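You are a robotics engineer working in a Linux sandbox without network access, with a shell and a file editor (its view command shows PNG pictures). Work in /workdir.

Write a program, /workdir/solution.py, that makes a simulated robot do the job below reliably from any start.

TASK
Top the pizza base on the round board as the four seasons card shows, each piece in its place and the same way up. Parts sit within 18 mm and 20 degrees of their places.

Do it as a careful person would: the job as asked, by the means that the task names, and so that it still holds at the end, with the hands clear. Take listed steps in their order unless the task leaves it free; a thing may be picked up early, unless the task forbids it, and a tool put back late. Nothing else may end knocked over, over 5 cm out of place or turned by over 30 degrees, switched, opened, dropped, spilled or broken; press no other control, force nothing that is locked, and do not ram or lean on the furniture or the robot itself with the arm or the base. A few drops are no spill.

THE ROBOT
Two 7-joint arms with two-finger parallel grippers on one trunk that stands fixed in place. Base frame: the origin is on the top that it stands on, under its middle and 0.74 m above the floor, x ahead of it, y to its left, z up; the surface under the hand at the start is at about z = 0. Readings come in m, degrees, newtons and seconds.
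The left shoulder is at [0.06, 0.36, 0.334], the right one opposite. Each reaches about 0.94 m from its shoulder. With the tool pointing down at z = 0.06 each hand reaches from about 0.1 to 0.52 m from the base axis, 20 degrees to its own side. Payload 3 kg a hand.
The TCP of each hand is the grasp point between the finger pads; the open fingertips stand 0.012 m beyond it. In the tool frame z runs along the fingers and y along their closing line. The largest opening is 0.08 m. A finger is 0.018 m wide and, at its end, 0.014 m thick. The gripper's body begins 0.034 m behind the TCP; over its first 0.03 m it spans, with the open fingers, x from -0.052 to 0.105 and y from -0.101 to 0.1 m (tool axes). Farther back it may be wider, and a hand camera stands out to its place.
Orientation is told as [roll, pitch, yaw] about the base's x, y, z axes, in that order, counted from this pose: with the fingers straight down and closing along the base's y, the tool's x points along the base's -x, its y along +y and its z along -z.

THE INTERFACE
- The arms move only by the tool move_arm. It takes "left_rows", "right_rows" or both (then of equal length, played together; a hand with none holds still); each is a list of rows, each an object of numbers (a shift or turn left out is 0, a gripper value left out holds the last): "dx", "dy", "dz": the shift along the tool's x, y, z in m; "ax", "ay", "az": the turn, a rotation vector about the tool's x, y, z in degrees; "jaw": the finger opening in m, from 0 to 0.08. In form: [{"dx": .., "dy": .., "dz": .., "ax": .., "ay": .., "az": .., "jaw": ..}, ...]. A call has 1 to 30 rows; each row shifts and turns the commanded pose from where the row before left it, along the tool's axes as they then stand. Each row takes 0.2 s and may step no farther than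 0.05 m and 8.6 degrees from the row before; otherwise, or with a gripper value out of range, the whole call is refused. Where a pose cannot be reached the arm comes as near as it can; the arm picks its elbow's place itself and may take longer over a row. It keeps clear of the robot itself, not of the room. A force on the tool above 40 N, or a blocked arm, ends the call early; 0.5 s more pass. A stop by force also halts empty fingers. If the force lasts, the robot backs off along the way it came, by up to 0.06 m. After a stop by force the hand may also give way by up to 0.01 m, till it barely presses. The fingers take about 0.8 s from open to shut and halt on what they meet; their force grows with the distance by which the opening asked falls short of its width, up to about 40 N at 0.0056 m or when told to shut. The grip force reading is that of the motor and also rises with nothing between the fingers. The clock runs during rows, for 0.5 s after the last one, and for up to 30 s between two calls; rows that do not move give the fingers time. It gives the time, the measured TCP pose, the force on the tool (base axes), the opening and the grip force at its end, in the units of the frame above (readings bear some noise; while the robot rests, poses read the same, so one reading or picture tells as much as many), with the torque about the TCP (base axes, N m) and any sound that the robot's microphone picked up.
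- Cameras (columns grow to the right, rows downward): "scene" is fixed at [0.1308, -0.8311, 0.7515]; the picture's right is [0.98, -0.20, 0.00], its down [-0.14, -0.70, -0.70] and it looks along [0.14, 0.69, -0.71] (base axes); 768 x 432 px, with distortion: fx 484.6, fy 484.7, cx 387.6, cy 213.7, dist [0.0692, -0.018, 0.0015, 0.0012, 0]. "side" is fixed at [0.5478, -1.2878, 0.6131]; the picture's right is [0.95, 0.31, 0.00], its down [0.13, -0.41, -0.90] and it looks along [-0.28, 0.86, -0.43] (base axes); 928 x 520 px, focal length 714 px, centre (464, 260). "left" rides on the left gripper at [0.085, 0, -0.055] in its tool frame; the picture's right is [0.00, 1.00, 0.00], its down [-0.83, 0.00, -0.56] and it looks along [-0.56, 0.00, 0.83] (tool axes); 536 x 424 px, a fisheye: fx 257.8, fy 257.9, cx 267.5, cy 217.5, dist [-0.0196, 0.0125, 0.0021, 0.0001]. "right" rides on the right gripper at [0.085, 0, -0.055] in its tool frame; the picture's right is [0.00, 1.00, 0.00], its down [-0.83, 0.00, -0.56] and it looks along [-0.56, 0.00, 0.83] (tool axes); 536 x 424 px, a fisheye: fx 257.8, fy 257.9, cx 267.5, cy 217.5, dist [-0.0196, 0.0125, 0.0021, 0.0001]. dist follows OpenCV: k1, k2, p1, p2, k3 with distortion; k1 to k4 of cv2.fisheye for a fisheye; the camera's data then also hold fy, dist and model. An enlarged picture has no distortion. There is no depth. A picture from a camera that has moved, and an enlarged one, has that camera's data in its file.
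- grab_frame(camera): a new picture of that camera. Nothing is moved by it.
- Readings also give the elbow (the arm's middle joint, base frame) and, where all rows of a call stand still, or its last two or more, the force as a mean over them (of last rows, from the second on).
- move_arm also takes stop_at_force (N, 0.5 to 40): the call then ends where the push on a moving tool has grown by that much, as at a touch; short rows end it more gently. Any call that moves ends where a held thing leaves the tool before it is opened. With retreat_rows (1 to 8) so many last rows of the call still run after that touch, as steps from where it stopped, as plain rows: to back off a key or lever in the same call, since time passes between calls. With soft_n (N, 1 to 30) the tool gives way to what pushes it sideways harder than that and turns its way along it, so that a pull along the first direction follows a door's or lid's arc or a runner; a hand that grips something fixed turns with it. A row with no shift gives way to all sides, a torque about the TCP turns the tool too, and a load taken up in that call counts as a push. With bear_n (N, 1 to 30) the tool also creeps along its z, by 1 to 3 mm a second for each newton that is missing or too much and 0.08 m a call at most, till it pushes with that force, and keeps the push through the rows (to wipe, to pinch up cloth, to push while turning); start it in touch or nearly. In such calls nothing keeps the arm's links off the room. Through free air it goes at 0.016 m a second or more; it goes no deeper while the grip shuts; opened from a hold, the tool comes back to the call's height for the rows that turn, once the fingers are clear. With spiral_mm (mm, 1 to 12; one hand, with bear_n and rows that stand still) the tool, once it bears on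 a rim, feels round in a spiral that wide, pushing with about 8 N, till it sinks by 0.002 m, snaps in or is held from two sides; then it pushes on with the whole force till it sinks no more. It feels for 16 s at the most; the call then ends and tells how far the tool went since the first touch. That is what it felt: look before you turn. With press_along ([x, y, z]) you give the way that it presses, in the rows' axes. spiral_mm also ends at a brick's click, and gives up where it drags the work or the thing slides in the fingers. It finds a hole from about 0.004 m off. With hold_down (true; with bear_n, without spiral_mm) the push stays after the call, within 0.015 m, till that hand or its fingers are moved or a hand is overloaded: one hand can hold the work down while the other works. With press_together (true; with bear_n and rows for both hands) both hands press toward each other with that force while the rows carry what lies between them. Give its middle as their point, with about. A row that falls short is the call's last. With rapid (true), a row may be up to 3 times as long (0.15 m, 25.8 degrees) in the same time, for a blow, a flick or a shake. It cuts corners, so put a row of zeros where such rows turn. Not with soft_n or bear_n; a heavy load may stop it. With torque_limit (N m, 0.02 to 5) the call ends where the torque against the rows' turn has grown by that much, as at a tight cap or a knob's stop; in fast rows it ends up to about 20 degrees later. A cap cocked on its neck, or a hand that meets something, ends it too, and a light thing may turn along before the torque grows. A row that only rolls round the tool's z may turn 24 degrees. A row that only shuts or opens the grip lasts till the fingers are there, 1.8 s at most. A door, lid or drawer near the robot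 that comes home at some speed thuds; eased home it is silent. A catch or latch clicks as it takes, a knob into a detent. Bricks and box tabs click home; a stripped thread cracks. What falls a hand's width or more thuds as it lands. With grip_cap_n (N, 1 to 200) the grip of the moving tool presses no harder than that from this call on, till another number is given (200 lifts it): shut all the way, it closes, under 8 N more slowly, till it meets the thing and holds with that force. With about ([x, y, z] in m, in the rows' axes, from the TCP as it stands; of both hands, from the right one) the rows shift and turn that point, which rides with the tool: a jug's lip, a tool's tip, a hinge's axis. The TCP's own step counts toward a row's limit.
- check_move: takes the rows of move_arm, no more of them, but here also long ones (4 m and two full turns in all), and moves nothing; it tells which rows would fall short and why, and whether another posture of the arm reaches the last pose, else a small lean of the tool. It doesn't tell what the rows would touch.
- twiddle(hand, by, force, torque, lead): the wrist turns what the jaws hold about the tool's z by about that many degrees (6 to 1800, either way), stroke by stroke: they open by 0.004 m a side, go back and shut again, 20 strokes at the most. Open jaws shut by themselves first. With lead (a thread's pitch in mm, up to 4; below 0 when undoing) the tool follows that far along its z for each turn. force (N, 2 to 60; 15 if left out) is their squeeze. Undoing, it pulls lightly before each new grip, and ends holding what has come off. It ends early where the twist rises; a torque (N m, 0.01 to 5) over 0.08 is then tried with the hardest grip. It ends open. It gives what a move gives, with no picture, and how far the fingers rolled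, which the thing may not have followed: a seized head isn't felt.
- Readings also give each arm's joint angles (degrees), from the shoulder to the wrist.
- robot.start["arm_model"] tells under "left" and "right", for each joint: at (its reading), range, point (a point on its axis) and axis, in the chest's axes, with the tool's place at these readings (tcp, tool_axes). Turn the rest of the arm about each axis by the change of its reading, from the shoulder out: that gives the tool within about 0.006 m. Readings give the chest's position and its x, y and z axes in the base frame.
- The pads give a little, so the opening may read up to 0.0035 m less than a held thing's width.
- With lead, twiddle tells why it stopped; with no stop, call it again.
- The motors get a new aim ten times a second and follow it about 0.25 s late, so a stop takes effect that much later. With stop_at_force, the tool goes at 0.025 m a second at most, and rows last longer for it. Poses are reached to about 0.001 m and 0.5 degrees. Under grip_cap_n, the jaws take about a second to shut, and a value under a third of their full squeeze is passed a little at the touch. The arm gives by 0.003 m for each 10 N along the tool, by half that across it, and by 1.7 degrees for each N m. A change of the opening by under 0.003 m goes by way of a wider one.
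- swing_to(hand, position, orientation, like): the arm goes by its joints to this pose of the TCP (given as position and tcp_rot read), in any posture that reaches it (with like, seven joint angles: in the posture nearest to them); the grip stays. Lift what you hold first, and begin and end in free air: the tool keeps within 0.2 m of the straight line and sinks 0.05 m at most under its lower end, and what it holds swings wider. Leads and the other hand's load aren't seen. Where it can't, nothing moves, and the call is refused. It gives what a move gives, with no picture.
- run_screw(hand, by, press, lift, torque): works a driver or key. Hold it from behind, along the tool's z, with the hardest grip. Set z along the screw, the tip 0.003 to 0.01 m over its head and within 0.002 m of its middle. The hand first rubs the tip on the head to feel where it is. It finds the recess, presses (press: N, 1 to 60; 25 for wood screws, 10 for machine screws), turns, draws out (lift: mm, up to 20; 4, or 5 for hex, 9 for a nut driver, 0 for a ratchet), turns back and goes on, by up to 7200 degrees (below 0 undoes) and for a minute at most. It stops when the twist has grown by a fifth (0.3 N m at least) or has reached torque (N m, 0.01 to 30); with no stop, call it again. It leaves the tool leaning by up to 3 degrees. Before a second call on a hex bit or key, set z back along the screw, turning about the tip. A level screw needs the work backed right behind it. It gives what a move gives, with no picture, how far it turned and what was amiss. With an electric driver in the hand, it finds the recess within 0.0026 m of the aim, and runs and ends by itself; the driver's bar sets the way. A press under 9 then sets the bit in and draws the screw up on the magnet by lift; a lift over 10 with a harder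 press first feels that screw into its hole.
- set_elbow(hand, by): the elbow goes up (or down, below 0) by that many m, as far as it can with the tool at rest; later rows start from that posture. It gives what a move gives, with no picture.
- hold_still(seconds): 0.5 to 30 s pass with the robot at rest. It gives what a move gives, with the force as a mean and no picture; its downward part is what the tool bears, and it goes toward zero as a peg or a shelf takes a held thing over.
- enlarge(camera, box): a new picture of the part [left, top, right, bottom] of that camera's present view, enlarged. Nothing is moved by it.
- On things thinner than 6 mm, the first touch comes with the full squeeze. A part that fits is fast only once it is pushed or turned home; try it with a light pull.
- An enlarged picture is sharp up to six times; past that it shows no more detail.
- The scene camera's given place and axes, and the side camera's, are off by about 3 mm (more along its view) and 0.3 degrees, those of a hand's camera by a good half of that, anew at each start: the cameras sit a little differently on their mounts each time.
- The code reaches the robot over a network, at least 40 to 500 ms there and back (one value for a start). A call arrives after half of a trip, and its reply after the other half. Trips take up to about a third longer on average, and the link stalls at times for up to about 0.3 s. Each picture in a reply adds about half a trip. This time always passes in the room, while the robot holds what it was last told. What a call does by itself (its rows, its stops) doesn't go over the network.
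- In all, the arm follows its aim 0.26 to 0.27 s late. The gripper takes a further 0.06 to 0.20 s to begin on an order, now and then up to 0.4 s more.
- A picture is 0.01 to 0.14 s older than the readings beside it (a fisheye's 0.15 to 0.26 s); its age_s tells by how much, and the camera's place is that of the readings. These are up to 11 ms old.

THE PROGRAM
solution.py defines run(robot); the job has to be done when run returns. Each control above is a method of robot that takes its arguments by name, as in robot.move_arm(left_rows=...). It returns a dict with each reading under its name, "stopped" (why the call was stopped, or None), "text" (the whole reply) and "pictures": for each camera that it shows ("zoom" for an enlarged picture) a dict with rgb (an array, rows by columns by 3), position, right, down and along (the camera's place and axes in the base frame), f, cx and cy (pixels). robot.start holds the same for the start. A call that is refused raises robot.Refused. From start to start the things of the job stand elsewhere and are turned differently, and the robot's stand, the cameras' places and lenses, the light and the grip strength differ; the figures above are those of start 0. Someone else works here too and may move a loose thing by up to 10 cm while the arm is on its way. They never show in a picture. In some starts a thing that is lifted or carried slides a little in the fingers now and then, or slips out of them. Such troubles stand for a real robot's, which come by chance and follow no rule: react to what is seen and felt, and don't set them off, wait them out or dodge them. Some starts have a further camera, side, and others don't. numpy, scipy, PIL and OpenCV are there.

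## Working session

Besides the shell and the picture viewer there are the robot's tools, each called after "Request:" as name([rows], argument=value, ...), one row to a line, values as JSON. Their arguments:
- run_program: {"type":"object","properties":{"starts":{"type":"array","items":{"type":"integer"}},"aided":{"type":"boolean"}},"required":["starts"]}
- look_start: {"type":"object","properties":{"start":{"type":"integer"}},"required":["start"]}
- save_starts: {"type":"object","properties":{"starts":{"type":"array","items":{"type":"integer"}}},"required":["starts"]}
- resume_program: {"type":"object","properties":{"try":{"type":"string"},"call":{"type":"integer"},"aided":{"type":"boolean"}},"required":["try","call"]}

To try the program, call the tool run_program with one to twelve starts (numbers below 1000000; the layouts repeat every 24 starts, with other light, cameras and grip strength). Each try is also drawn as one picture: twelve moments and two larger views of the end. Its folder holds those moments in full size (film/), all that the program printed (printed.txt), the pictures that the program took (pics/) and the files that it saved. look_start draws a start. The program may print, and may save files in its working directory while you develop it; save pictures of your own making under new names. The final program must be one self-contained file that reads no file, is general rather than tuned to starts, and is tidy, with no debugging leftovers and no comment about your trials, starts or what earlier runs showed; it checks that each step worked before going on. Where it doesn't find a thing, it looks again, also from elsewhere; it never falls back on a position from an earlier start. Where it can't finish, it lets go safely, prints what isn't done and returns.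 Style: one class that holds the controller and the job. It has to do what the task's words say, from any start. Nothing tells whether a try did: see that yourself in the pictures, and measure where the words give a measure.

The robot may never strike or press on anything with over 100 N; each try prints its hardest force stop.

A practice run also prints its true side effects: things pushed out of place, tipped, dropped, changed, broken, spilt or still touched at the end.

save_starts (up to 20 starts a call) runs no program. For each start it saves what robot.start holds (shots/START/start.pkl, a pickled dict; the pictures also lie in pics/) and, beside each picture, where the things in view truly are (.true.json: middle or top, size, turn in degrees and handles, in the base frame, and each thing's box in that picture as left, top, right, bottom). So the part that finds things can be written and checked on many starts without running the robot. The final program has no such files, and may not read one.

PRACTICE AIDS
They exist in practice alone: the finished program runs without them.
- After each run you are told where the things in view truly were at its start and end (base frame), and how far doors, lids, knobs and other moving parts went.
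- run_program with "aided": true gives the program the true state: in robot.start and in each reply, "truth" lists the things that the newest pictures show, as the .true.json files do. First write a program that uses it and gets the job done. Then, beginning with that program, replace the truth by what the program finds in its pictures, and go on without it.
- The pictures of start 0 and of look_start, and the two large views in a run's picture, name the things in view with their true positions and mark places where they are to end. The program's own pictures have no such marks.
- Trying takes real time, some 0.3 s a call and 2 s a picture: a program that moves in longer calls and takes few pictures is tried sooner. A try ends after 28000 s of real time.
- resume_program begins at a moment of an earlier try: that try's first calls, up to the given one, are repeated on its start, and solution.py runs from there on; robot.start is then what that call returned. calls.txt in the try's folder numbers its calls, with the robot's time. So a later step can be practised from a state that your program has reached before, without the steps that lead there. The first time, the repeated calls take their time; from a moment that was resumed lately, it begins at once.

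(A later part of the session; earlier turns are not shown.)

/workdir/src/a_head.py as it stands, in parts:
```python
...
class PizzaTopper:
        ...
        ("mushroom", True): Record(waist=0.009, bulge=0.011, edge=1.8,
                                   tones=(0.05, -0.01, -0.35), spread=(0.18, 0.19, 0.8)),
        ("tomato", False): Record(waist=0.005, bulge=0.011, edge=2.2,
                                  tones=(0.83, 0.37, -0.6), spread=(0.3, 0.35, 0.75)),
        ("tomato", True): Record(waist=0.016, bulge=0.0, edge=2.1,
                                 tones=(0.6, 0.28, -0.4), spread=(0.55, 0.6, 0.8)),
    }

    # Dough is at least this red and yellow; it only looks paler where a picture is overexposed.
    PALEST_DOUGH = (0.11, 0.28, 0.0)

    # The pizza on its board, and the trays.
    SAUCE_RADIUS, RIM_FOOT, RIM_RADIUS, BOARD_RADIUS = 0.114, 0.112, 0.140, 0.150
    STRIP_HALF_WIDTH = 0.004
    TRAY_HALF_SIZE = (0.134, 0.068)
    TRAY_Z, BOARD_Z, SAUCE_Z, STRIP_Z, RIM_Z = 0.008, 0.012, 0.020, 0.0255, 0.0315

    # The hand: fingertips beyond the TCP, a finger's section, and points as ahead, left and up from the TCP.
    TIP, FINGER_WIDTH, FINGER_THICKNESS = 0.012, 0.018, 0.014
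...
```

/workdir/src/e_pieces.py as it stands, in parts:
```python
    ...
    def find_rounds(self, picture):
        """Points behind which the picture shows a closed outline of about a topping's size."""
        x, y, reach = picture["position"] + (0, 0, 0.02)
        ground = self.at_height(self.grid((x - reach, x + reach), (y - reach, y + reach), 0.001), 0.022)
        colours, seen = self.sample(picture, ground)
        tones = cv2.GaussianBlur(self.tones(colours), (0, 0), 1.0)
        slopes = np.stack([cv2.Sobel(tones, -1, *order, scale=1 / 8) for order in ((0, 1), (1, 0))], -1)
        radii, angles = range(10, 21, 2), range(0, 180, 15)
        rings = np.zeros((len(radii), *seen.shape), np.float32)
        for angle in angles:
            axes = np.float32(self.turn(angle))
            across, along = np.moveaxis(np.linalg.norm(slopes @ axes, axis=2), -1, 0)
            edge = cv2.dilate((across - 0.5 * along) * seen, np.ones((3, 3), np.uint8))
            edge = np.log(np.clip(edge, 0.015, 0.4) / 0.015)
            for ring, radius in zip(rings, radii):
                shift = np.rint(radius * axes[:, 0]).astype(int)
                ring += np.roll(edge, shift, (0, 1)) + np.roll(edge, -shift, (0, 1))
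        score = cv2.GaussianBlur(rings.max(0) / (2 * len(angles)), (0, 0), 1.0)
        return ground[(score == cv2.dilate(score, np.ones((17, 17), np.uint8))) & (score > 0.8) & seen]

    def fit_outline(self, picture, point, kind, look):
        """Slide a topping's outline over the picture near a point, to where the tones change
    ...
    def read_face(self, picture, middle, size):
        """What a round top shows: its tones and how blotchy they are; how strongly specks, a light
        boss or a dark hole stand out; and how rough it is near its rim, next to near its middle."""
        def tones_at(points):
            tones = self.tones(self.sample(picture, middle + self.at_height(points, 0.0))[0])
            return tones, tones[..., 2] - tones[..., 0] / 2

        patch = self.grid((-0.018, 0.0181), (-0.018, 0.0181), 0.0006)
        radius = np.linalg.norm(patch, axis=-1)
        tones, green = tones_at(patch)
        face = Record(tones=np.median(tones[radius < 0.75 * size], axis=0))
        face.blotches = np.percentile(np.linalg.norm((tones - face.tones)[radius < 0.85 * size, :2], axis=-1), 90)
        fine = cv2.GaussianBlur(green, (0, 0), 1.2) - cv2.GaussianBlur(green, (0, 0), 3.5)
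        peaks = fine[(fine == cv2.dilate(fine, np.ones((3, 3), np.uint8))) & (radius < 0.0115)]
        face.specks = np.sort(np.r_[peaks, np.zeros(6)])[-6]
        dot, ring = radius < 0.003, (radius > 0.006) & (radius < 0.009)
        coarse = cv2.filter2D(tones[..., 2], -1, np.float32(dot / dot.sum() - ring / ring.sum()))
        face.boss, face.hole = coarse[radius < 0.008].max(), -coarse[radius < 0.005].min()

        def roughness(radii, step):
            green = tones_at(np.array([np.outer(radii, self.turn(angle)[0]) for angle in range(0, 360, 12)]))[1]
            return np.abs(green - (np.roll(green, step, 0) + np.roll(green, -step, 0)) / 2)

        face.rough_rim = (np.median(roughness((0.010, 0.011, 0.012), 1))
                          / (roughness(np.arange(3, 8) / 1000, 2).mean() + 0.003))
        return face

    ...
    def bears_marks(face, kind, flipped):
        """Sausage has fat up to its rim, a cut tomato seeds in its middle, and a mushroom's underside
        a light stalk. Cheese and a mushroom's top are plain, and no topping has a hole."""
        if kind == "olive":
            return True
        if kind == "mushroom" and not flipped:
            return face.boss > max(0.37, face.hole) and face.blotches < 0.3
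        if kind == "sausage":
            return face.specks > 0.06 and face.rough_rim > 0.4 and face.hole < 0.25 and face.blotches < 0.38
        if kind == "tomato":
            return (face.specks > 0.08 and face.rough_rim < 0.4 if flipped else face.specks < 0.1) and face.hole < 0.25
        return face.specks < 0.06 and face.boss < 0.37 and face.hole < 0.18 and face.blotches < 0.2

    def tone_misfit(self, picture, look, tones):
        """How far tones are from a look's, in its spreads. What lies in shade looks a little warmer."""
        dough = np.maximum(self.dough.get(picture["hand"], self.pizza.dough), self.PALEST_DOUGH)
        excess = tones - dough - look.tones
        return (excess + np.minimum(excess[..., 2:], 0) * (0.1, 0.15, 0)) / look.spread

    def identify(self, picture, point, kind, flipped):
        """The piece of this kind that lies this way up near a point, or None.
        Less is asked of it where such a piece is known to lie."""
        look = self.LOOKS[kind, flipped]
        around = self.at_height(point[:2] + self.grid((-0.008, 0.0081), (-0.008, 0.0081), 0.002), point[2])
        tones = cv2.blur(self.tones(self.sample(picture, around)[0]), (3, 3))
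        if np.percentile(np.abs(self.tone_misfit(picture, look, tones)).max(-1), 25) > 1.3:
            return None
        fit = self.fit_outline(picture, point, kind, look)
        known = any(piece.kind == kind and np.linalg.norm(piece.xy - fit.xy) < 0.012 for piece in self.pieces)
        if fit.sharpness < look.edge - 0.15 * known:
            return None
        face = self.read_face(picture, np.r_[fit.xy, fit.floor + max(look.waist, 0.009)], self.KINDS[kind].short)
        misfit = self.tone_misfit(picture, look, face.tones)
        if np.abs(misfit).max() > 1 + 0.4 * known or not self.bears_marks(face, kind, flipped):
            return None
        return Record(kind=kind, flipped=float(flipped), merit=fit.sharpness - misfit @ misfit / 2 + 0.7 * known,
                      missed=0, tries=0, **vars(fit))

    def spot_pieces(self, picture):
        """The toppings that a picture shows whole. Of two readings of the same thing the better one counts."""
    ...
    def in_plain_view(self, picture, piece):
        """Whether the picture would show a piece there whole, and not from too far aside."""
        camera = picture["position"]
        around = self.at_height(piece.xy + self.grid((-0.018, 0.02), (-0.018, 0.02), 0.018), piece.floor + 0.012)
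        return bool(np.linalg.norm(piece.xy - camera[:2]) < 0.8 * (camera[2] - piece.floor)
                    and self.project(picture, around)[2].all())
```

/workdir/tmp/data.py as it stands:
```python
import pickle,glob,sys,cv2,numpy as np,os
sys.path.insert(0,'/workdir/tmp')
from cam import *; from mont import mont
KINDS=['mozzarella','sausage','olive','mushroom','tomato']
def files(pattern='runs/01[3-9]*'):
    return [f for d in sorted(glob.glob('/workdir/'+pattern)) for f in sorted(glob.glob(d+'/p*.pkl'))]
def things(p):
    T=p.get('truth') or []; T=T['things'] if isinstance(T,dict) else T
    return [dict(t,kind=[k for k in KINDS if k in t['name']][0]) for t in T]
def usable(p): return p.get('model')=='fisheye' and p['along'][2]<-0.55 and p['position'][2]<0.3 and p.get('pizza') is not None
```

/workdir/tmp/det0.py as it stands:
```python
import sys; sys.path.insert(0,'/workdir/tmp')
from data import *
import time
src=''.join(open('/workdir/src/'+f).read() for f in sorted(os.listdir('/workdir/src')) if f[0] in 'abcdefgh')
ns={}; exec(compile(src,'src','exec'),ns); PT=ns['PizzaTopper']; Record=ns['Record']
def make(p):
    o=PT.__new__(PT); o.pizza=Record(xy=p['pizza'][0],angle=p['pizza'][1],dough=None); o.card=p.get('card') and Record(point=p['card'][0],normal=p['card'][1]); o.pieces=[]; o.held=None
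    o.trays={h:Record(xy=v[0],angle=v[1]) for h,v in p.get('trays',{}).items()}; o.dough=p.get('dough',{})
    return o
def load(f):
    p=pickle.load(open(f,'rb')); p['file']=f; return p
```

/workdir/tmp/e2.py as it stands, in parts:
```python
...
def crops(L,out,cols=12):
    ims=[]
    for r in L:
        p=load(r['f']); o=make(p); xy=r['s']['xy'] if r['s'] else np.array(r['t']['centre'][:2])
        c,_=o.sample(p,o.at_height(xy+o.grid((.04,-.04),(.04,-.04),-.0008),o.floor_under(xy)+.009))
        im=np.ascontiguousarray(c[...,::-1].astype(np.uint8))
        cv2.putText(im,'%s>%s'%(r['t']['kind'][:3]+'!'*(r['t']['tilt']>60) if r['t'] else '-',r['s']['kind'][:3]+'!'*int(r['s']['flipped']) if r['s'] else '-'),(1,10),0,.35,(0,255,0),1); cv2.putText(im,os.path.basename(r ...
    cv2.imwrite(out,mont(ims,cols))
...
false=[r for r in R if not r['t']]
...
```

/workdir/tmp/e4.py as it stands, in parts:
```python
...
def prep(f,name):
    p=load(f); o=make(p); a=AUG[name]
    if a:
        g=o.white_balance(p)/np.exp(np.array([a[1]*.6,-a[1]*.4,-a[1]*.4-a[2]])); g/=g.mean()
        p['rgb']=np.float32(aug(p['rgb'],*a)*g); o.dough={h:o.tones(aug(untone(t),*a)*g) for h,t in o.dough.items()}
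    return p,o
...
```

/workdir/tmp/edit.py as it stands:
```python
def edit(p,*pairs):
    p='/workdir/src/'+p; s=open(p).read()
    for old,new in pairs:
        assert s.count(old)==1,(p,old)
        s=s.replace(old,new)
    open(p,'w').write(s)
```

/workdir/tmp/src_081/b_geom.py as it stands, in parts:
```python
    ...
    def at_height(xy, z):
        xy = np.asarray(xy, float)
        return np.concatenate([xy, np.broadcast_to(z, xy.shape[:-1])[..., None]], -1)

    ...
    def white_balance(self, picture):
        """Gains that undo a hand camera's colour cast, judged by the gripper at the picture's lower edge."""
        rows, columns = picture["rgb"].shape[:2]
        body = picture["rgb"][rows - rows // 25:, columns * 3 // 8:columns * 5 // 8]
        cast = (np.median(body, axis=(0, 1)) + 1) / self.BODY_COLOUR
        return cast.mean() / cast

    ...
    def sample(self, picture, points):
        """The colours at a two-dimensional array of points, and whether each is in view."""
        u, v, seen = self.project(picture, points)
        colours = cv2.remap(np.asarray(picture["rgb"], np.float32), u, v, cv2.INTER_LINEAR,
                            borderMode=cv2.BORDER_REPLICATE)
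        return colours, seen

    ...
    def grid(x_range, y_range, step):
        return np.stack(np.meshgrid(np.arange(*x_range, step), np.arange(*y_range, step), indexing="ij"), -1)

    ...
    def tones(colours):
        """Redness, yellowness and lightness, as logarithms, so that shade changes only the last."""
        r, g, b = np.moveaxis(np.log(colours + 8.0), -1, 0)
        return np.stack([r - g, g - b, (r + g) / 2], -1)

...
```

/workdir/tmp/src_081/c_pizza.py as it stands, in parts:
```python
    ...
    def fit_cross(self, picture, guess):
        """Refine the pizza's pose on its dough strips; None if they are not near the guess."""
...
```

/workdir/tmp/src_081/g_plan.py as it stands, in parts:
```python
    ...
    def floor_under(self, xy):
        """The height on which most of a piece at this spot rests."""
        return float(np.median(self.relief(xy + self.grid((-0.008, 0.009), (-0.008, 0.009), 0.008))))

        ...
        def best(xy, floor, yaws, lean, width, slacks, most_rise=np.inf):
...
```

```bash
cd /workdir/tmp; cat > d8.py <<'EOF'
from det0 import *
from multiprocessing import Pool
def one(f):
    cv2.setNumThreads(1); p=load(f); o=make(p); out=[]; cam=p['position']
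    if not os.path.basename(f).startswith('079'): p['rgb']=np.float32(p['rgb']*o.white_balance(p))
    for t in things(p):
        xy=np.array(t['centre'][:2]); fl=o.floor_under(xy); flip=t['tilt']>150
        if t['kind']=='olive' or t['foot_top_z'][0]>0.04 or 30<t['tilt']<150 or not o.in_plain_view(p,Record(xy=xy,floor=fl)): continue
        look=o.LOOKS['mushroom',False]
        pt=cam+(np.r_[xy,fl+look.waist]-cam)*(cam[2]-.022)/(cam[2]-fl-look.waist)
        fit=o.fit_outline(p,pt,'mushroom',look)
        patch=o.grid((-0.018,0.0181),(-0.018,0.0181),0.0006); radius=np.linalg.norm(patch,axis=-1)
        c=np.log(8+o.sample(p,np.r_[fit.xy,fit.floor+.009]+o.at_height(patch,0.))[0])
        dot,ring=radius<0.003,(radius>0.006)&(radius<0.009); K=np.float32(dot/dot.sum()-ring/ring.sum())
        co=cv2.filter2D(np.float32(np.dstack([c,(c[...,0]+c[...,1])/2])),-1,K)
        out.append(dict(f=os.path.basename(f),hand=p['hand'],kind=t['kind']+'!'*(flip and t['kind'] in('tomato','mushroom')),boss=co[radius<.008].max(0),hole=-co[radius<.005].min(0)))
    return out
if __name__=='__main__':
    A=sorted(glob.glob('/workdir/tmp/set/*.pkl')); fs=[f for f in A if '/079' in f]+[f for f in A if '/079' not in f][::3]
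    with Pool(2) as P: R=sum(P.map(one,fs,8),[])
    np.set_printoptions(precision=2,suppress=True,linewidth=200)
    for k in sorted({r['kind'] for r in R}):
        for name,sel in (('2044L',True),('rest',False)):
            T=[r for r in R if r['kind']==k and ('2044' in r['f'] and r['hand']=='left')==sel]
            if T: print(k[:4]+k[-1],name,len(T),*[(n,np.percentile([r['boss'][i] for r in T],[0,3,50,97,100])) for i,n in ((3,'L'),(1,'g'),(2,'b'))])
EOF
time python3 d8.py | sed 's/array//g'
```

```text
mozza 2044L 140 ('L', ([0.  , 0.  , 0.04, 0.16, 0.26])) ('g', ([0.  , 0.  , 0.07, 0.2 , 0.27])) ('b', ([0.01, 0.01, 0.09, 0.22, 0.3 ]))
mozza rest 1334 ('L', ([0.  , 0.03, 0.07, 0.15, 0.23])) ('g', ([0.01, 0.03, 0.09, 0.19, 0.28])) ('b', ([0.01, 0.05, 0.11, 0.22, 0.32]))
mushm 2044L 154 ('L', ([0.19, 0.24, 0.47, 0.77, 0.8 ])) ('g', ([0.29, 0.35, 0.59, 0.87, 0.89])) ('b', ([0.48, 0.53, 0.77, 0.95, 0.97]))
mushm rest 651 ('L', ([0.39, 0.54, 0.68, 0.8 , 0.88])) ('g', ([0.52, 0.63, 0.78, 0.9 , 0.98])) ('b', ([0.62, 0.7 , 0.85, 1.  , 1.12]))
mush! rest 26 ('L', ([0.1 , 0.11, 0.16, 0.24, 0.24])) ('g', ([0.11, 0.12, 0.18, 0.25, 0.25])) ('b', ([0.12, 0.13, 0.2 , 0.27, 0.28]))
sause 2044L 24 ('L', ([0.19, 0.32, 0.56, 0.68, 0.71])) ('g', ([0.29, 0.43, 0.73, 0.93, 0.99])) ('b', ([0.33, 0.5 , 0.83, 1.11, 1.16]))
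sause rest 585 ('L', ([0.09, 0.13, 0.43, 0.73, 0.85])) ('g', ([0.11, 0.16, 0.5 , 0.92, 1.08])) ('b', ([0.12, 0.18, 0.55, 1.02, 1.16]))
tomao 2044L 25 ('L', ([0.15, 0.16, 0.23, 0.33, 0.35])) ('g', ([0.21, 0.27, 0.4 , 0.61, 0.65])) ('b', ([0.34, 0.43, 0.77, 0.97, 1.07]))
tomao rest 659 ('L', ([0.09, 0.15, 0.26, 0.37, 0.45])) ('g', ([0.07, 0.23, 0.47, 0.64, 0.7 ])) ('b', ([0.11, 0.42, 0.91, 1.21, 1.4 ]))
toma! rest 32 ('L', ([0.09, 0.1 , 0.16, 0.28, 0.29])) ('g', ([0.11, 0.17, 0.28, 0.43, 0.43])) ('b', ([0.13, 0.14, 0.3 , 0.54, 0.57]))
real	0m15.940s
user	0m24.245s
sys	0m1.489s
```

```bash
cd /workdir/tmp; cp ../src/e_pieces.py e_pieces_082a.py; python3 - <<'EOF'
from edit import edit
edit('e_pieces.py',("""        coarse = cv2.filter2D(tones[..., 2], -1, np.float32(dot / dot.sum() - ring / ring.sum()))
        face.boss, face.hole = coarse[radius < 0.008].max(), -coarse[radius < 0.005].min()
""","""        # Blue is the last to be overexposed, and so shows a light boss best.
        blue, lightness = (cv2.filter2D(layer, -1, np.float32(dot / dot.sum() - ring / ring.sum()))
                           for layer in (green - tones[..., 1], tones[..., 2]))
        face.boss, face.hole = blue[radius < 0.008].max(), -lightness[radius < 0.005].min()
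"""),("face.boss > max(0.37, face.hole) and face.blotches < 0.3","face.boss > max(0.44, face.hole) and face.blotches < 0.35"),("face.boss < 0.37","face.boss < 0.44"))
EOF
python3 e1.py '079_s2044*' && python3 e2.py; (time python3 e4.py 400 plain) 2>&1 | grep -v -E "^(user|sys|$)"
```

```text
202 time 0.7044188940879141 1.501551628112793
mozzarella 0 plain 218 miss 46 found 256 wrong 0 flip 0 false 0 err [1.6 3.1 3.5 3.5]
sausage 0 plain 95 miss 1 found 127 wrong 0 flip 0 false 0 err [1.9 3.7 4.1 4.3]
olive 0 plain 102 miss 0 found 172 wrong 0 flip 0 false 0 err [1.2 2.1 2.3 2.5]
mushroom 0 plain 178 miss 5 found 249 wrong 1 flip 0 false 0 err [1.8 3.5 4.3 4.4]
tomato 0 plain 102 miss 0 found 142 wrong 0 flip 4 false 0 err [2.3 3.3 3.8 4.1]
angle [2. 4. 6. 6. 6.]
402 pictures; kind: missed/wrong kind/wrong side/in view
plain   mozz 10/2/0/455 saus 1/0/0/184 oliv 0/0/0/169 mush 5/2/0/223 toma 0/0/1/202 false {}
real	2m2.797s
```

```bash
cd /workdir/tmp; cat > d9.py <<'EOF'
from e2 import *
np.set_printoptions(precision=2,suppress=True,linewidth=200)
def show(r,tag):
    p=load(r['f']); o=make(p); xy=r['s']['xy'] if r['s'] else np.array(r['t']['centre'][:2]); fl=o.floor_under(xy)
    f=o.read_face(p,np.r_[xy,fl+.009],.015); print(tag,os.path.basename(r['f']),p['hand'],round(r['h'],2),{k:np.round(v,2).tolist() for k,v in vars(f).items()})
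for r in flip+wrong: show(r,r['t']['kind'][:4])
for r in miss:
    if r['t']['kind']!='mozzarella': show(r,'miss '+r['t']['kind'][:4])
EOF
python3 d9.py | cut -c1-230
```

```text
toma 079_s2044_p170.pkl left 0.2 {'tones': [0.8700000047683716, 0.7599999904632568, 5.130000114440918], 'blotches': 0.4699999988079071, 'specks': 0.08, 'boss': 0.8999999761581421, 'hole': -0.019999999552965164, 'rough_rim': 0.3199
toma 079_s2044_p187.pkl right 0.23 {'tones': [1.2799999713897705, 0.6800000071525574, 4.579999923706055], 'blotches': 0.6299999952316284, 'specks': 0.04, 'boss': 1.090000033378601, 'hole': 0.029999999329447746, 'rough_rim': 0.2800
toma 079_s2044_p196.pkl left 0.2 {'tones': [0.9900000095367432, 0.8399999737739563, 5.019999980926514], 'blotches': 0.7300000190734863, 'specks': 0.04, 'boss': 0.8899999856948853, 'hole': 0.009999999776482582, 'rough_rim': 0.31999
toma 079_s2044_p197.pkl left 0.21 {'tones': [0.8100000023841858, 0.7699999809265137, 5.159999847412109], 'blotches': 0.5099999904632568, 'specks': 0.08, 'boss': 0.8700000047683716, 'hole': -0.03999999910593033, 'rough_rim': 0.2300
mush 079_s2044_p078.pkl left 0.11 {'tones': [0.20999999344348907, 0.1599999964237213, 5.239999771118164], 'blotches': 0.27000001072883606, 'specks': 0.16, 'boss': 0.6700000166893005, 'hole': 0.20999999344348907, 'rough_rim': 0.519
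miss mush 079_s2044_p005.pkl left 0.26 {'tones': [0.17000000178813934, 0.18000000715255737, 5.349999904632568], 'blotches': 0.23000000417232513, 'specks': 0.11, 'boss': 0.5400000214576721, 'hole': 0.17000000178813934, 'rough_rim':
miss mush 079_s2044_p005.pkl left 0.26 {'tones': [0.07000000029802322, 0.15000000596046448, 5.510000228881836], 'blotches': 0.2199999988079071, 'specks': 0.1, 'boss': 0.5600000023841858, 'hole': 0.20000000298023224, 'rough_rim': 0
miss mush 079_s2044_p027.pkl left 0.25 {'tones': [0.17000000178813934, 0.18000000715255737, 5.349999904632568], 'blotches': 0.23000000417232513, 'specks': 0.11, 'boss': 0.5400000214576721, 'hole': 0.1599999964237213, 'rough_rim': 
miss mush 079_s2044_p027.pkl left 0.25 {'tones': [0.05999999865889549, 0.1599999964237213, 5.519999980926514], 'blotches': 0.23999999463558197, 'specks': 0.11, 'boss': 0.5600000023841858, 'hole': 0.20000000298023224, 'rough_rim': 
miss mush 079_s2044_p116.pkl left 0.25 {'tones': [0.1599999964237213, 0.17000000178813934, 5.389999866485596], 'blotches': 0.23000000417232513, 'specks': 0.1, 'boss': 0.5, 'hole': 0.12999999523162842, 'rough_rim': 0.28999999165534
miss saus 079_s2044_p165.pkl right 0.2 {'tones': [0.46000000834465027, 0.1599999964237213, 4.989999771118164], 'blotches': 0.18000000715255737, 'specks': 0.17, 'boss': 0.75, 'hole': 0.05999999865889549, 'rough_rim': 0.949999988079
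```

View /workdir/tmp/a.png

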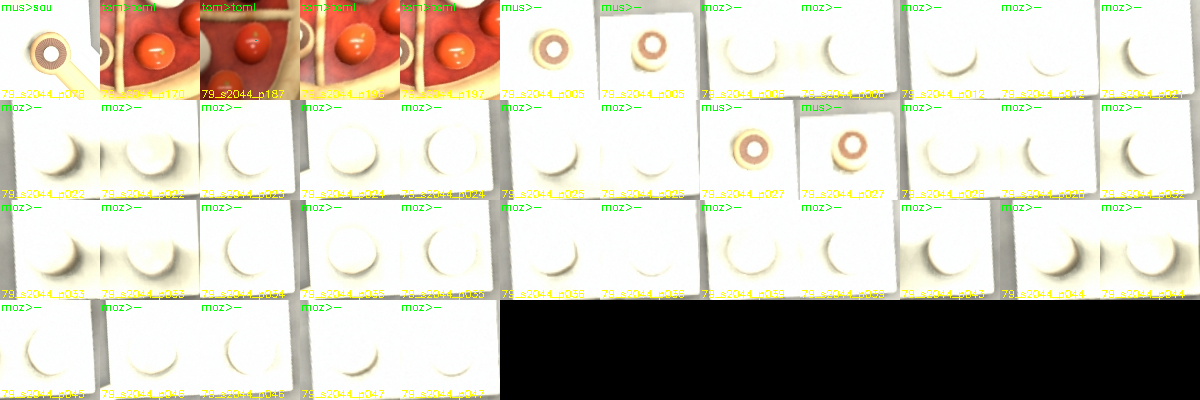

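```bash
cd /workdir/tmp; cp ../src/e_pieces.py e_pieces_082b.py; python3 - <<'EOF'
from edit import edit
edit('a_head.py',("""    # Dough is at least this red and yellow; it only looks paler where a picture is overexposed.
    PALEST_DOUGH = (0.11, 0.28, 0.0)
""","""    # From this lightness on a picture is overexposed: outlines fade, and dough looks paler than it ever is.
    GLARE, PALEST_DOUGH = 5.5, (0.11, 0.28, 0.0)
"""))
edit('e_pieces.py',("""        return ground[(score == cv2.dilate(score, np.ones((17, 17), np.uint8))) & (score > 0.8) & seen]
""","""        enough = score > np.where(tones[..., 2] > self.GLARE, 0.4, 0.8)
        return ground[(score == cv2.dilate(score, np.ones((17, 17), np.uint8))) & enough & seen]
"""),("""        if fit.sharpness < look.edge - 0.15 * known:
""","""        glare = kind == "mozzarella" and np.median(tones[..., 2]) > self.GLARE
        if fit.sharpness < look.edge - 0.15 * known - 0.6 * glare:
"""),("""        if kind == "tomato":
            return (face.specks > 0.08 and face.rough_rim < 0.4 if flipped else face.specks < 0.1) and face.hole < 0.25
""","""        if kind == "tomato" and flipped:
            return face.specks > 0.08 and face.rough_rim < 0.4 and face.hole < 0.25 and face.boss < 0.75
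        if kind == "tomato":
            return face.specks < 0.1 and face.hole < 0.25
"""))
EOF
python3 e1.py '079_s2044*' '079_s2065*' '079_s2207*' && python3 e2.py
```

```text
362 time 0.6912478827639837 1.683901309967041
mozzarella 0 plain 419 miss 25 found 524 wrong 0 flip 0 false 94 err [1.9 4.  5.8 9.8]
sausage 0 plain 159 miss 1 found 219 wrong 1 flip 0 false 0 err [1.8 3.7 3.9 4.3]
olive 0 plain 163 miss 0 found 260 wrong 0 flip 0 false 0 err [1.5 4.2 4.9 5.5]
mushroom 0 plain 266 miss 6 found 381 wrong 1 flip 0 false 0 err [2.2 4.3 5.1 5.8]
tomato 0 plain 180 miss 1 found 246 wrong 0 flip 0 false 0 err [1.6 3.1 4.1 4.1]
angle [ 2.   6.   6.   9.3 14. ]
```

```bash
cd /workdir/tmp; python3 - <<'EOF'
from e2 import *
np.set_printoptions(precision=2,suppress=True,linewidth=200)
print('false',np.percentile([r['s']['sharpness'] for r in false],[0,25,50,75,90,100]))
T=[r for r in R if r['t'] and r['s'] and r['t']['kind']=='mozzarella' and r['s']['sharpness']<1.55]
print('true',len(T),np.sort([r['s']['sharpness'] for r in T]))
EOF
```

```text
false [0.96 0.97 1.   1.07 1.23 1.45]
true 32 [0.96 0.98 0.99 0.99 0.99 1.   1.02 1.05 1.05 1.05 1.07 1.07 1.07 1.08 1.09 1.1  1.1  1.17 1.18 1.2  1.24 1.25 1.25 1.3  1.32 1.37 1.38 1.39 1.41 1.42 1.43 1.5 ]
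```

View /workdir/tmp/a.png

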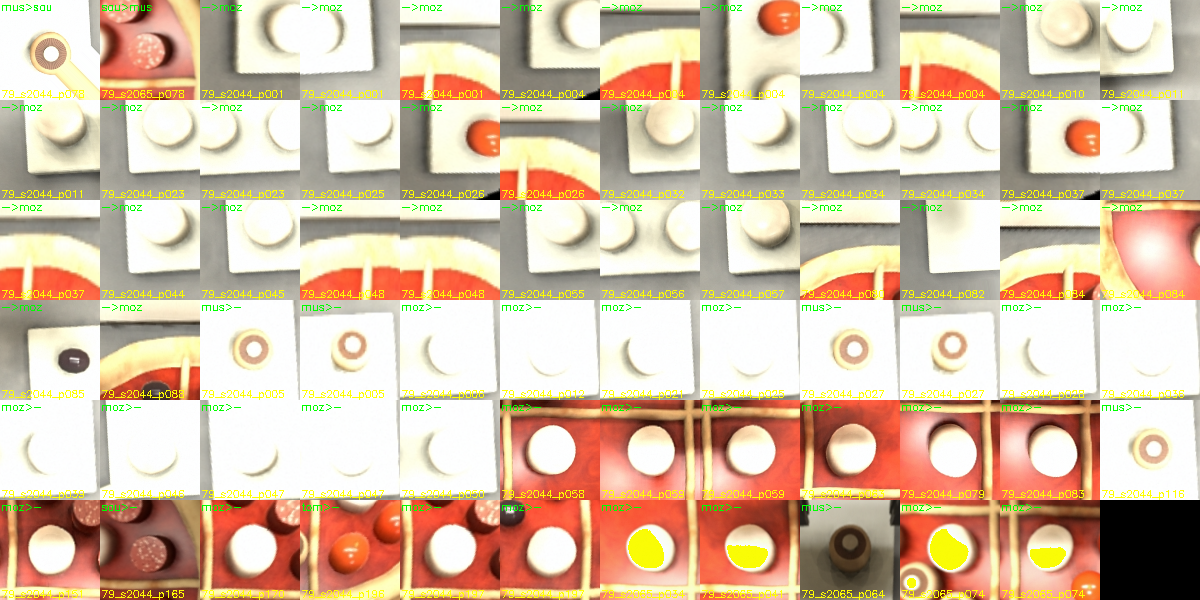

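```bash
cd /workdir/tmp; python3 - <<'EOF'
from edit import edit
edit('a_head.py',("""    # From this lightness on a picture is overexposed: outlines fade, and dough looks paler than it ever is.
    GLARE, PALEST_DOUGH = 5.5, (0.11, 0.28, 0.0)
""","""    # Dough is at least this red and yellow; it only looks paler where a picture is overexposed.
    PALEST_DOUGH = (0.11, 0.28, 0.0)
"""))
edit('e_pieces.py',("""        enough = score > np.where(tones[..., 2] > self.GLARE, 0.4, 0.8)
        return ground[(score == cv2.dilate(score, np.ones((17, 17), np.uint8))) & enough & seen]
""","""        return ground[(score == cv2.dilate(score, np.ones((17, 17), np.uint8))) & (score > 0.8) & seen]
"""),("""        glare = kind == "mozzarella" and np.median(tones[..., 2]) > self.GLARE
        if fit.sharpness < look.edge - 0.15 * known - 0.6 * glare:
""","""        if fit.sharpness < look.edge - 0.15 * known:
"""))
EOF
python3 - <<'EOF'
from e2 import *
for r in miss:
    p=load(r['f']); o=make(p); xy=np.array(r['t']['centre'][:2]); fl=o.floor_under(xy); k=r['t']['kind']
    if fl<.015 and k=='mozzarella' or 'p005' in r['f'] or 'p027' in r['f']: continue
    look=o.LOOKS[k,False]; cam=p['position']; pt=cam+(np.r_[xy,fl+look.waist]-cam)*(cam[2]-.022)/(cam[2]-fl-look.waist)
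    fit=o.fit_outline(p,pt,k,look); f=o.read_face(p,np.r_[fit.xy,fl+max(look.waist,.009)],o.KINDS[k].short)
    print(k[:4],os.path.basename(r['f'])[5:-4],'sh %.1f'%fit.sharpness,'mis',np.round(o.tone_misfit(p,look,f.tones),1),' '.join('%s %.2f'%(a[:4],v) for a,v in vars(f).items() if a!='tones'))
EOF
```

```text
mozz 2044_p058 sh 3.6 mis [-0.9 -1.3  0.2] blot 0.01 spec 0.00 boss 0.01 hole 0.00 roug 0.36
mozz 2044_p059 sh 3.5 mis [-0.  -1.2  0.1] blot 0.22 spec 0.00 boss 0.08 hole 0.00 roug 0.38
mozz 2044_p059 sh 3.5 mis [-0.  -1.2  0.1] blot 0.24 spec 0.00 boss 0.09 hole 0.00 roug 0.49
mozz 2044_p063 sh 3.6 mis [-0.  -0.1 -0. ] blot 0.27 spec 0.00 boss 0.15 hole -0.00 roug 0.22
mozz 2044_p079 sh 3.4 mis [-0.  -1.1  0.1] blot 0.07 spec 0.00 boss 0.04 hole 0.00 roug 0.35
mozz 2044_p083 sh 3.5 mis [-0.6 -1.2  0.1] blot 0.05 spec 0.00 boss 0.03 hole 0.00 roug 0.30
mush 2044_p116 sh 1.7 mis [-0.4 -0.2  0.5] blot 0.19 spec 0.10 boss 0.50 hole 0.17 roug 0.40
mozz 2044_p151 sh 3.7 mis [-0.  -0.5 -0. ] blot 0.24 spec 0.00 boss 0.08 hole 0.00 roug 0.61
saus 2044_p165 sh 2.4 mis [-0.2 -0.4  0.2] blot 0.50 spec 0.29 boss 0.98 hole 0.04 roug 0.60
mozz 2044_p170 sh 3.6 mis [-0.  -1.   0.1] blot 0.01 spec 0.00 boss 0.02 hole 0.00 roug 0.32
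toma 2044_p196 sh 2.9 mis [-0.7  0.4  0.3] blot 0.45 spec 0.16 boss 0.91 hole -0.02 roug 0.12
mozz 2044_p197 sh 3.5 mis [-0. -1.  0.] blot 0.01 spec 0.00 boss 0.02 hole 0.00 roug 0.28
mozz 2044_p197 sh 3.5 mis [-0. -1.  0.] blot 0.04 spec 0.00 boss 0.02 hole 0.00 roug 0.24
mozz 2065_p034 sh 3.4 mis [-0.1 -1.   0. ] blot 0.05 spec 0.00 boss 0.02 hole 0.00 roug 0.28
mozz 2065_p041 sh 3.6 mis [-0.1 -0.7 -0. ] blot 0.25 spec 0.00 boss 0.08 hole 0.00 roug 0.41
mush 2065_p064 sh 2.9 mis [-0.  -0.2 -1. ] blot 0.15 spec 0.19 boss 0.81 hole 0.46 roug 0.34
mozz 2065_p074 sh 3.5 mis [-0.1 -1.2  0.1] blot 0.08 spec 0.00 boss 0.08 hole 0.00 roug 0.23
mozz 2065_p074 sh 3.3 mis [-0.1 -0.7  0.1] blot 0.23 spec 0.00 boss 0.13 hole -0.00 roug 0.29
```

```bash
cd /workdir/tmp; python3 - <<'EOF'
from edit import edit
edit('a_head.py',("""    # Dough is at least this red and yellow; it only looks paler where a picture is overexposed.
    PALEST_DOUGH = (0.11, 0.28, 0.0)
""","""    # The least and the greatest tones of dough; only an overexposed picture shows it otherwise.
    DOUGH_RANGE = ((0.11, 0.28, 0.0), (0.21, 0.34, 5.6))
"""))
edit('e_pieces.py',("np.maximum(self.dough.get(picture[\"hand\"], self.pizza.dough), self.PALEST_DOUGH)","np.clip(self.dough.get(picture[\"hand\"], self.pizza.dough), *self.DOUGH_RANGE)"),
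("face.hole < 0.18 and face.blotches < 0.2","face.hole < 0.18 and face.blotches < 0.28"))
EOF
sed -i 's/ im=np.ascontiguousarray(c\[...,::-1\].astype/ im=np.ascontiguousarray(np.clip(c,0,255)[...,::-1].astype/' e2.py
python3 - <<'EOF'
# the older pictures get the white balance that the program now applies
from det0 import *
os.makedirs('/workdir/tmp/set_raw',exist_ok=True); n=0
def untone(t): return np.exp([t[2]+t[0]/2,t[2]-t[0]/2,t[2]-t[0]/2-t[1]])-8
import collections; G=collections.defaultdict(list); D=collections.defaultdict(list)
for f in sorted(glob.glob('/workdir/tmp/set/*.pkl'))[::5]:
    if '/079' in f: continue
    p=load(f); o=make(p); g=o.white_balance(p); k=(os.path.basename(f).rsplit('_',1)[0],p['hand']); D[k].append(o.tones(untone(o.dough[p['hand']])*g))
A=np.array([np.median(v,0) for v in D.values()]); np.set_printoptions(precision=2,suppress=True); print(len(A),np.percentile(A,[0,5,50,95,100],axis=0))
EOF
(timeout 560 python3 e4.py 1300 plain)
```

```text
67 [[0.16 0.29 4.99]
 [0.17 0.32 5.11]
 [0.21 0.35 5.24]
 [0.25 0.38 5.39]
 [0.27 0.4  5.46]]
1407 pictures; kind: missed/wrong kind/wrong side/in view
plain   mozz 32/2/0/1576 saus 6/1/0/633 oliv 1/0/0/569 mush 18/3/0/769 toma 4/0/0/676 false {'mozz': 1, 'oliv': 1}
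```

```bash
cd /workdir/tmp; ls ../runs/029_start204/pics | head -5; ls ../runs/014_start26/pics | head -5; ls ../shots | wc -l; diff -r src_081 ../src
```

```text
266
diff -r src_081/a_head.py ../src/a_head.py
47a48,50
>     # The least and the greatest tones of dough; only an overexposed picture shows it otherwise.
>     DOUGH_RANGE = ((0.11, 0.28, 0.0), (0.21, 0.34, 5.6))
> 
diff -r src_081/e_pieces.py ../src/e_pieces.py
72,73c72,75
<         coarse = cv2.filter2D(tones[..., 2], -1, np.float32(dot / dot.sum() - ring / ring.sum()))
<         face.boss, face.hole = coarse[radius < 0.008].max(), -coarse[radius < 0.005].min()
---
>         # Blue is the last to be overexposed, and so shows a light boss best.
>         blue, lightness = (cv2.filter2D(layer, -1, np.float32(dot / dot.sum() - ring / ring.sum()))
>                            for layer in (green - tones[..., 1], tones[..., 2]))
>         face.boss, face.hole = blue[radius < 0.008].max(), -lightness[radius < 0.005].min()
90c92
<             return face.boss > max(0.37, face.hole) and face.blotches < 0.3
---
>             return face.boss > max(0.44, face.hole) and face.blotches < 0.35
92a95,96
>         if kind == "tomato" and flipped:
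>             return face.specks > 0.08 and face.rough_rim < 0.4 and face.hole < 0.25 and face.boss < 0.75
94,95c98,99
<             return (face.specks > 0.08 and face.rough_rim < 0.4 if flipped else face.specks < 0.1) and face.hole < 0.25
<         return face.specks < 0.06 and face.boss < 0.37 and face.hole < 0.18 and face.blotches < 0.2
---
>             return face.specks < 0.1 and face.hole < 0.25
>         return face.specks < 0.06 and face.boss < 0.44 and face.hole < 0.18 and face.blotches < 0.28
99c103,104
<         excess = tones - self.dough.get(picture["hand"], self.pizza.dough) - look.tones
---
>         dough = np.clip(self.dough.get(picture["hand"], self.pizza.dough), *self.DOUGH_RANGE)
>         excess = tones - dough - look.tonesls: cannot access '../runs/029_start204/pics': No such file or directory
ls: cannot access '../runs/014_start26/pics': No such file or directory
```

```bash
cd /workdir/tmp; cat > d10.py <<'EOF'
from det0 import *
from multiprocessing import Pool
def one(d):
    cv2.setNumThreads(1); s=pickle.load(open(d+'/start.pkl','rb')); o=PT.__new__(PT); out=[]
    for h in ('left','right'):
        p=dict(s['pictures'][h]); g=o.white_balance(p); p['rgb']=np.float32(p['rgb']*g)
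        z=o.fit_cross(p,Record(xy=np.array([.357,-.185]),angle=0))
        if z and z.support>=32: out.append((h=='left',*z.dough))
    return out
if __name__=='__main__':
    ds=[d for d in sorted(glob.glob('/workdir/shots/*')) if os.path.exists(d+'/start.pkl')]
    with Pool(2) as P: A=np.array(sum(P.map(one,ds,4),[]))
    np.set_printoptions(precision=2,suppress=True)
    for h in (1,0): B=A[A[:,0]==h,1:]; print(h,len(B)); print(np.percentile(B,[0,1,5,50,95,99,100],axis=0).T)
EOF
time python3 d10.py
```

```text
1 72
[[0.04 0.07 0.09 0.15 0.18 0.2  0.21]
 [0.21 0.23 0.24 0.28 0.32 0.32 0.33]
 [5.06 5.11 5.2  5.34 5.48 5.53 5.56]]
0 266
[[-0.    0.1   0.14  0.19  0.23  0.24  0.25]
 [ 0.23  0.23  0.25  0.29  0.32  0.33  0.34]
 [ 5.1   5.12  5.18  5.34  5.49  5.56  5.56]]
real	0m3.680s
user	0m3.677s
sys	0m1.243s
```

```bash
cd /workdir/tmp; sed -i 's/(0.21, 0.34, 5.6))/(0.25, 0.35, 5.6))/' ../src/a_head.py; sed -i "s#^src=.*#SRC=os.environ.get('SRC','/workdir/src'); src=''.join(open(SRC+'/'+f).read() for f in sorted(os.listdir(SRC)) if f[0] in 'abcdefgh')#" det0.py; SRC=/workdir/tmp/src_081 timeout 570 python3 e4.py 1300 plain
```

```text
1407 pictures; kind: missed/wrong kind/wrong side/in view
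plain   mozz 36/6/0/1576 saus 8/1/0/633 oliv 6/0/0/569 mush 43/13/0/769 toma 4/0/2/676 false {'toma': 1, 'oliv': 1, 'mozz': 1}
```

```bash
cd /workdir/tmp; timeout 570 python3 e4.py 1300 plain; cat > e5.py <<'EOF'
from det0 import *
import shutil; shutil.copy('/workdir/tmp/ev4.pkl','/workdir/tmp/ev.pkl')
import e2
e2.crops((e2.wrong+e2.flip)[:12]+e2.false[:12]+[r for r in e2.miss if '2044' not in r['f']][:36],'/workdir/tmp/a.png')
for k in ('tomato','mushroom'):
    T=[r for r in e2.R if r['t'] and r['t']['kind']==k and r['t']['tilt']>150]; print(k,'upturned',len(T),'plain',sum(r['plain'] for r in T),'right',sum(bool(r['s']) and r['s']['flipped']>.5 and r['s']['kind']==k for r in T),'found',sum(bool(r['s']) for r in T))
EOF
python3 e5.py
```

```text
1407 pictures; kind: missed/wrong kind/wrong side/in view
plain   mozz 32/2/0/1576 saus 6/1/0/633 oliv 1/0/0/569 mush 18/3/0/769 toma 4/0/0/676 false {'oliv': 1, 'mozz': 1}
tomato upturned 248 plain 46 right 56 found 61
mushroom upturned 230 plain 43 right 67 found 67
```

```bash
cd /workdir/tmp; cat > e6.py <<'EOF'
# upturned pieces only, old against new
from det0 import *
from multiprocessing import Pool
import e4
if __name__=='__main__':
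    fs=[f for f in sorted(glob.glob('/workdir/tmp/set/01[5-9]*.pkl')+glob.glob('/workdir/tmp/set/02[0-6]*.pkl')) if any(t['tilt']>150 and t['kind'] in('tomato','mushroom') for t in things(load(f)))]
    fs=fs[::2]
    with Pool(2) as P: R=sum(P.map(e4.one,[(f,'plain') for f in fs],8),[])
    for k in ('tomato','mushroom'):
        T=[r for r in R if r['t'] and r['t']['kind']==k and r['t']['tilt']>150]
        print(len(fs),k,'plain',sum(r['plain'] for r in T),'missed',sum(r['plain'] and not r['s'] for r in T),'right',sum(bool(r['s']) and r['s']['flipped']>.5 and r['s']['kind']==k for r in T),'wrong',[(r['s']['kind'][:3],r['s']['flipped'],round(r['h'],2)) for r in T if r['s'] and not(r['s']['flipped']>.5 and r['s']['kind']==k)])
EOF
SRC=/workdir/tmp/src_081 timeout 250 python3 e6.py; timeout 250 python3 e6.py
```

```text
142 tomato plain 46 missed 3 right 56 wrong [('moz', 0.0, np.float64(0.25)), ('tom', 0.0, np.float64(0.25)), ('moz', 0.0, np.float64(0.26)), ('tom', 0.0, np.float64(0.2)), ('moz', 0.0, np.float64(0.26))]
142 mushroom plain 43 missed 1 right 67 wrong []
142 tomato plain 46 missed 3 right 56 wrong [('tom', 0.0, np.float64(0.25)), ('moz', 0.0, np.float64(0.26)), ('tom', 0.0, np.float64(0.2)), ('moz', 0.0, np.float64(0.26)), ('mus', 0.0, np.float64(0.21))]
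142 mushroom plain 43 missed 1 right 67 wrong []
```

View /workdir/tmp/a.png

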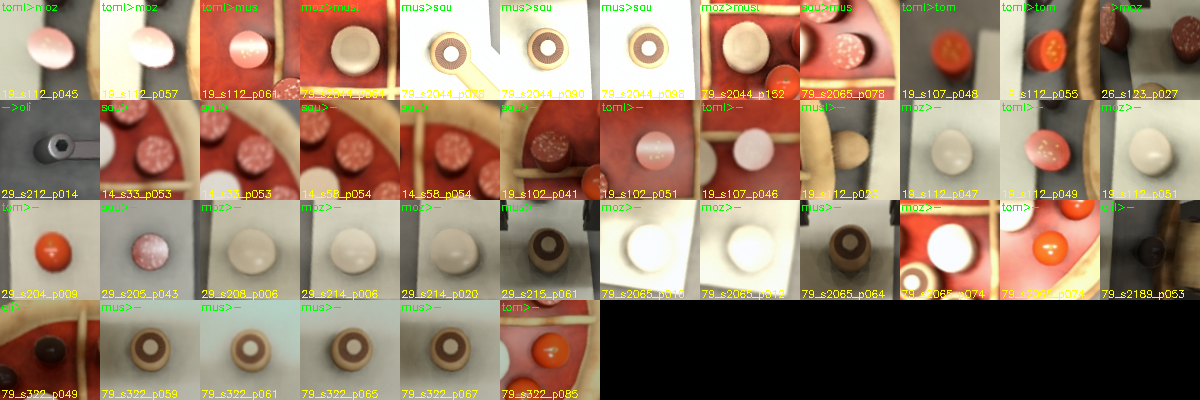

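```bash
cd /workdir/tmp; python3 - <<'EOF'
from det0 import *
import e4
for n in (59,61,65,67):
  for mode in ('old','plain'):
    p,o=e4.prep('/workdir/tmp/set/079_s322_p%03d.pkl'%n,mode); S=o.spot_pieces(p)
    for t in things(p):
        xy=np.array(t['centre'][:2]); fl=o.floor_under(xy); k=t['kind']
        if k!='mushroom' or t['foot_top_z'][0]>.04 or not o.in_plain_view(p,Record(xy=xy,floor=fl)) or any(np.linalg.norm(s.xy-xy)<.014 for s in S): continue
        look=o.LOOKS[k,False]; cam=p['position']; pt=cam+(np.r_[xy,fl+look.waist]-cam)*(cam[2]-.022)/(cam[2]-fl-look.waist)
        fit=o.fit_outline(p,pt,k,look); f=o.read_face(p,np.r_[fit.xy,fl+max(look.waist,.009)],o.KINDS[k].short)
        print(n,mode,'h %.2f'%cam[2],'round %.3f'%np.linalg.norm(o.find_rounds(p)-pt,axis=1).min(),'sh %.1f'%fit.sharpness,'mis',np.round(o.tone_misfit(p,look,f.tones),1),' '.join('%s %.2f'%(a[:4],v) for a,v in vars(f).items() if a!='tones'))
EOF
```

```text
59 plain h 0.16 round 0.002 sh 2.6 mis [ 1.   0.4 -0.4] blot 0.30 spec 0.24 boss 1.02 hole 0.05 roug 0.64
61 plain h 0.25 round 0.000 sh 2.2 mis [1.  0.5 0. ] blot 0.29 spec 0.16 boss 0.81 hole -0.01 roug 0.72
65 plain h 0.18 round 0.003 sh 2.5 mis [ 1.1  0.4 -0.3] blot 0.26 spec 0.20 boss 0.88 hole 0.10 roug 0.51
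67 plain h 0.17 round 0.002 sh 2.5 mis [ 1.3  0.5 -0.5] blot 0.30 spec 0.24 boss 1.03 hole 0.03 roug 0.53
```

```bash
cd /workdir; cat src/[a-h]_*.py > solution.py; python3 -m py_compile solution.py && awk 'length>120' solution.py | wc -l; cp solution.py tmp/solution_082.py; rm -rf tmp/src_082; cp -r src tmp/src_082
```

```text
0
```

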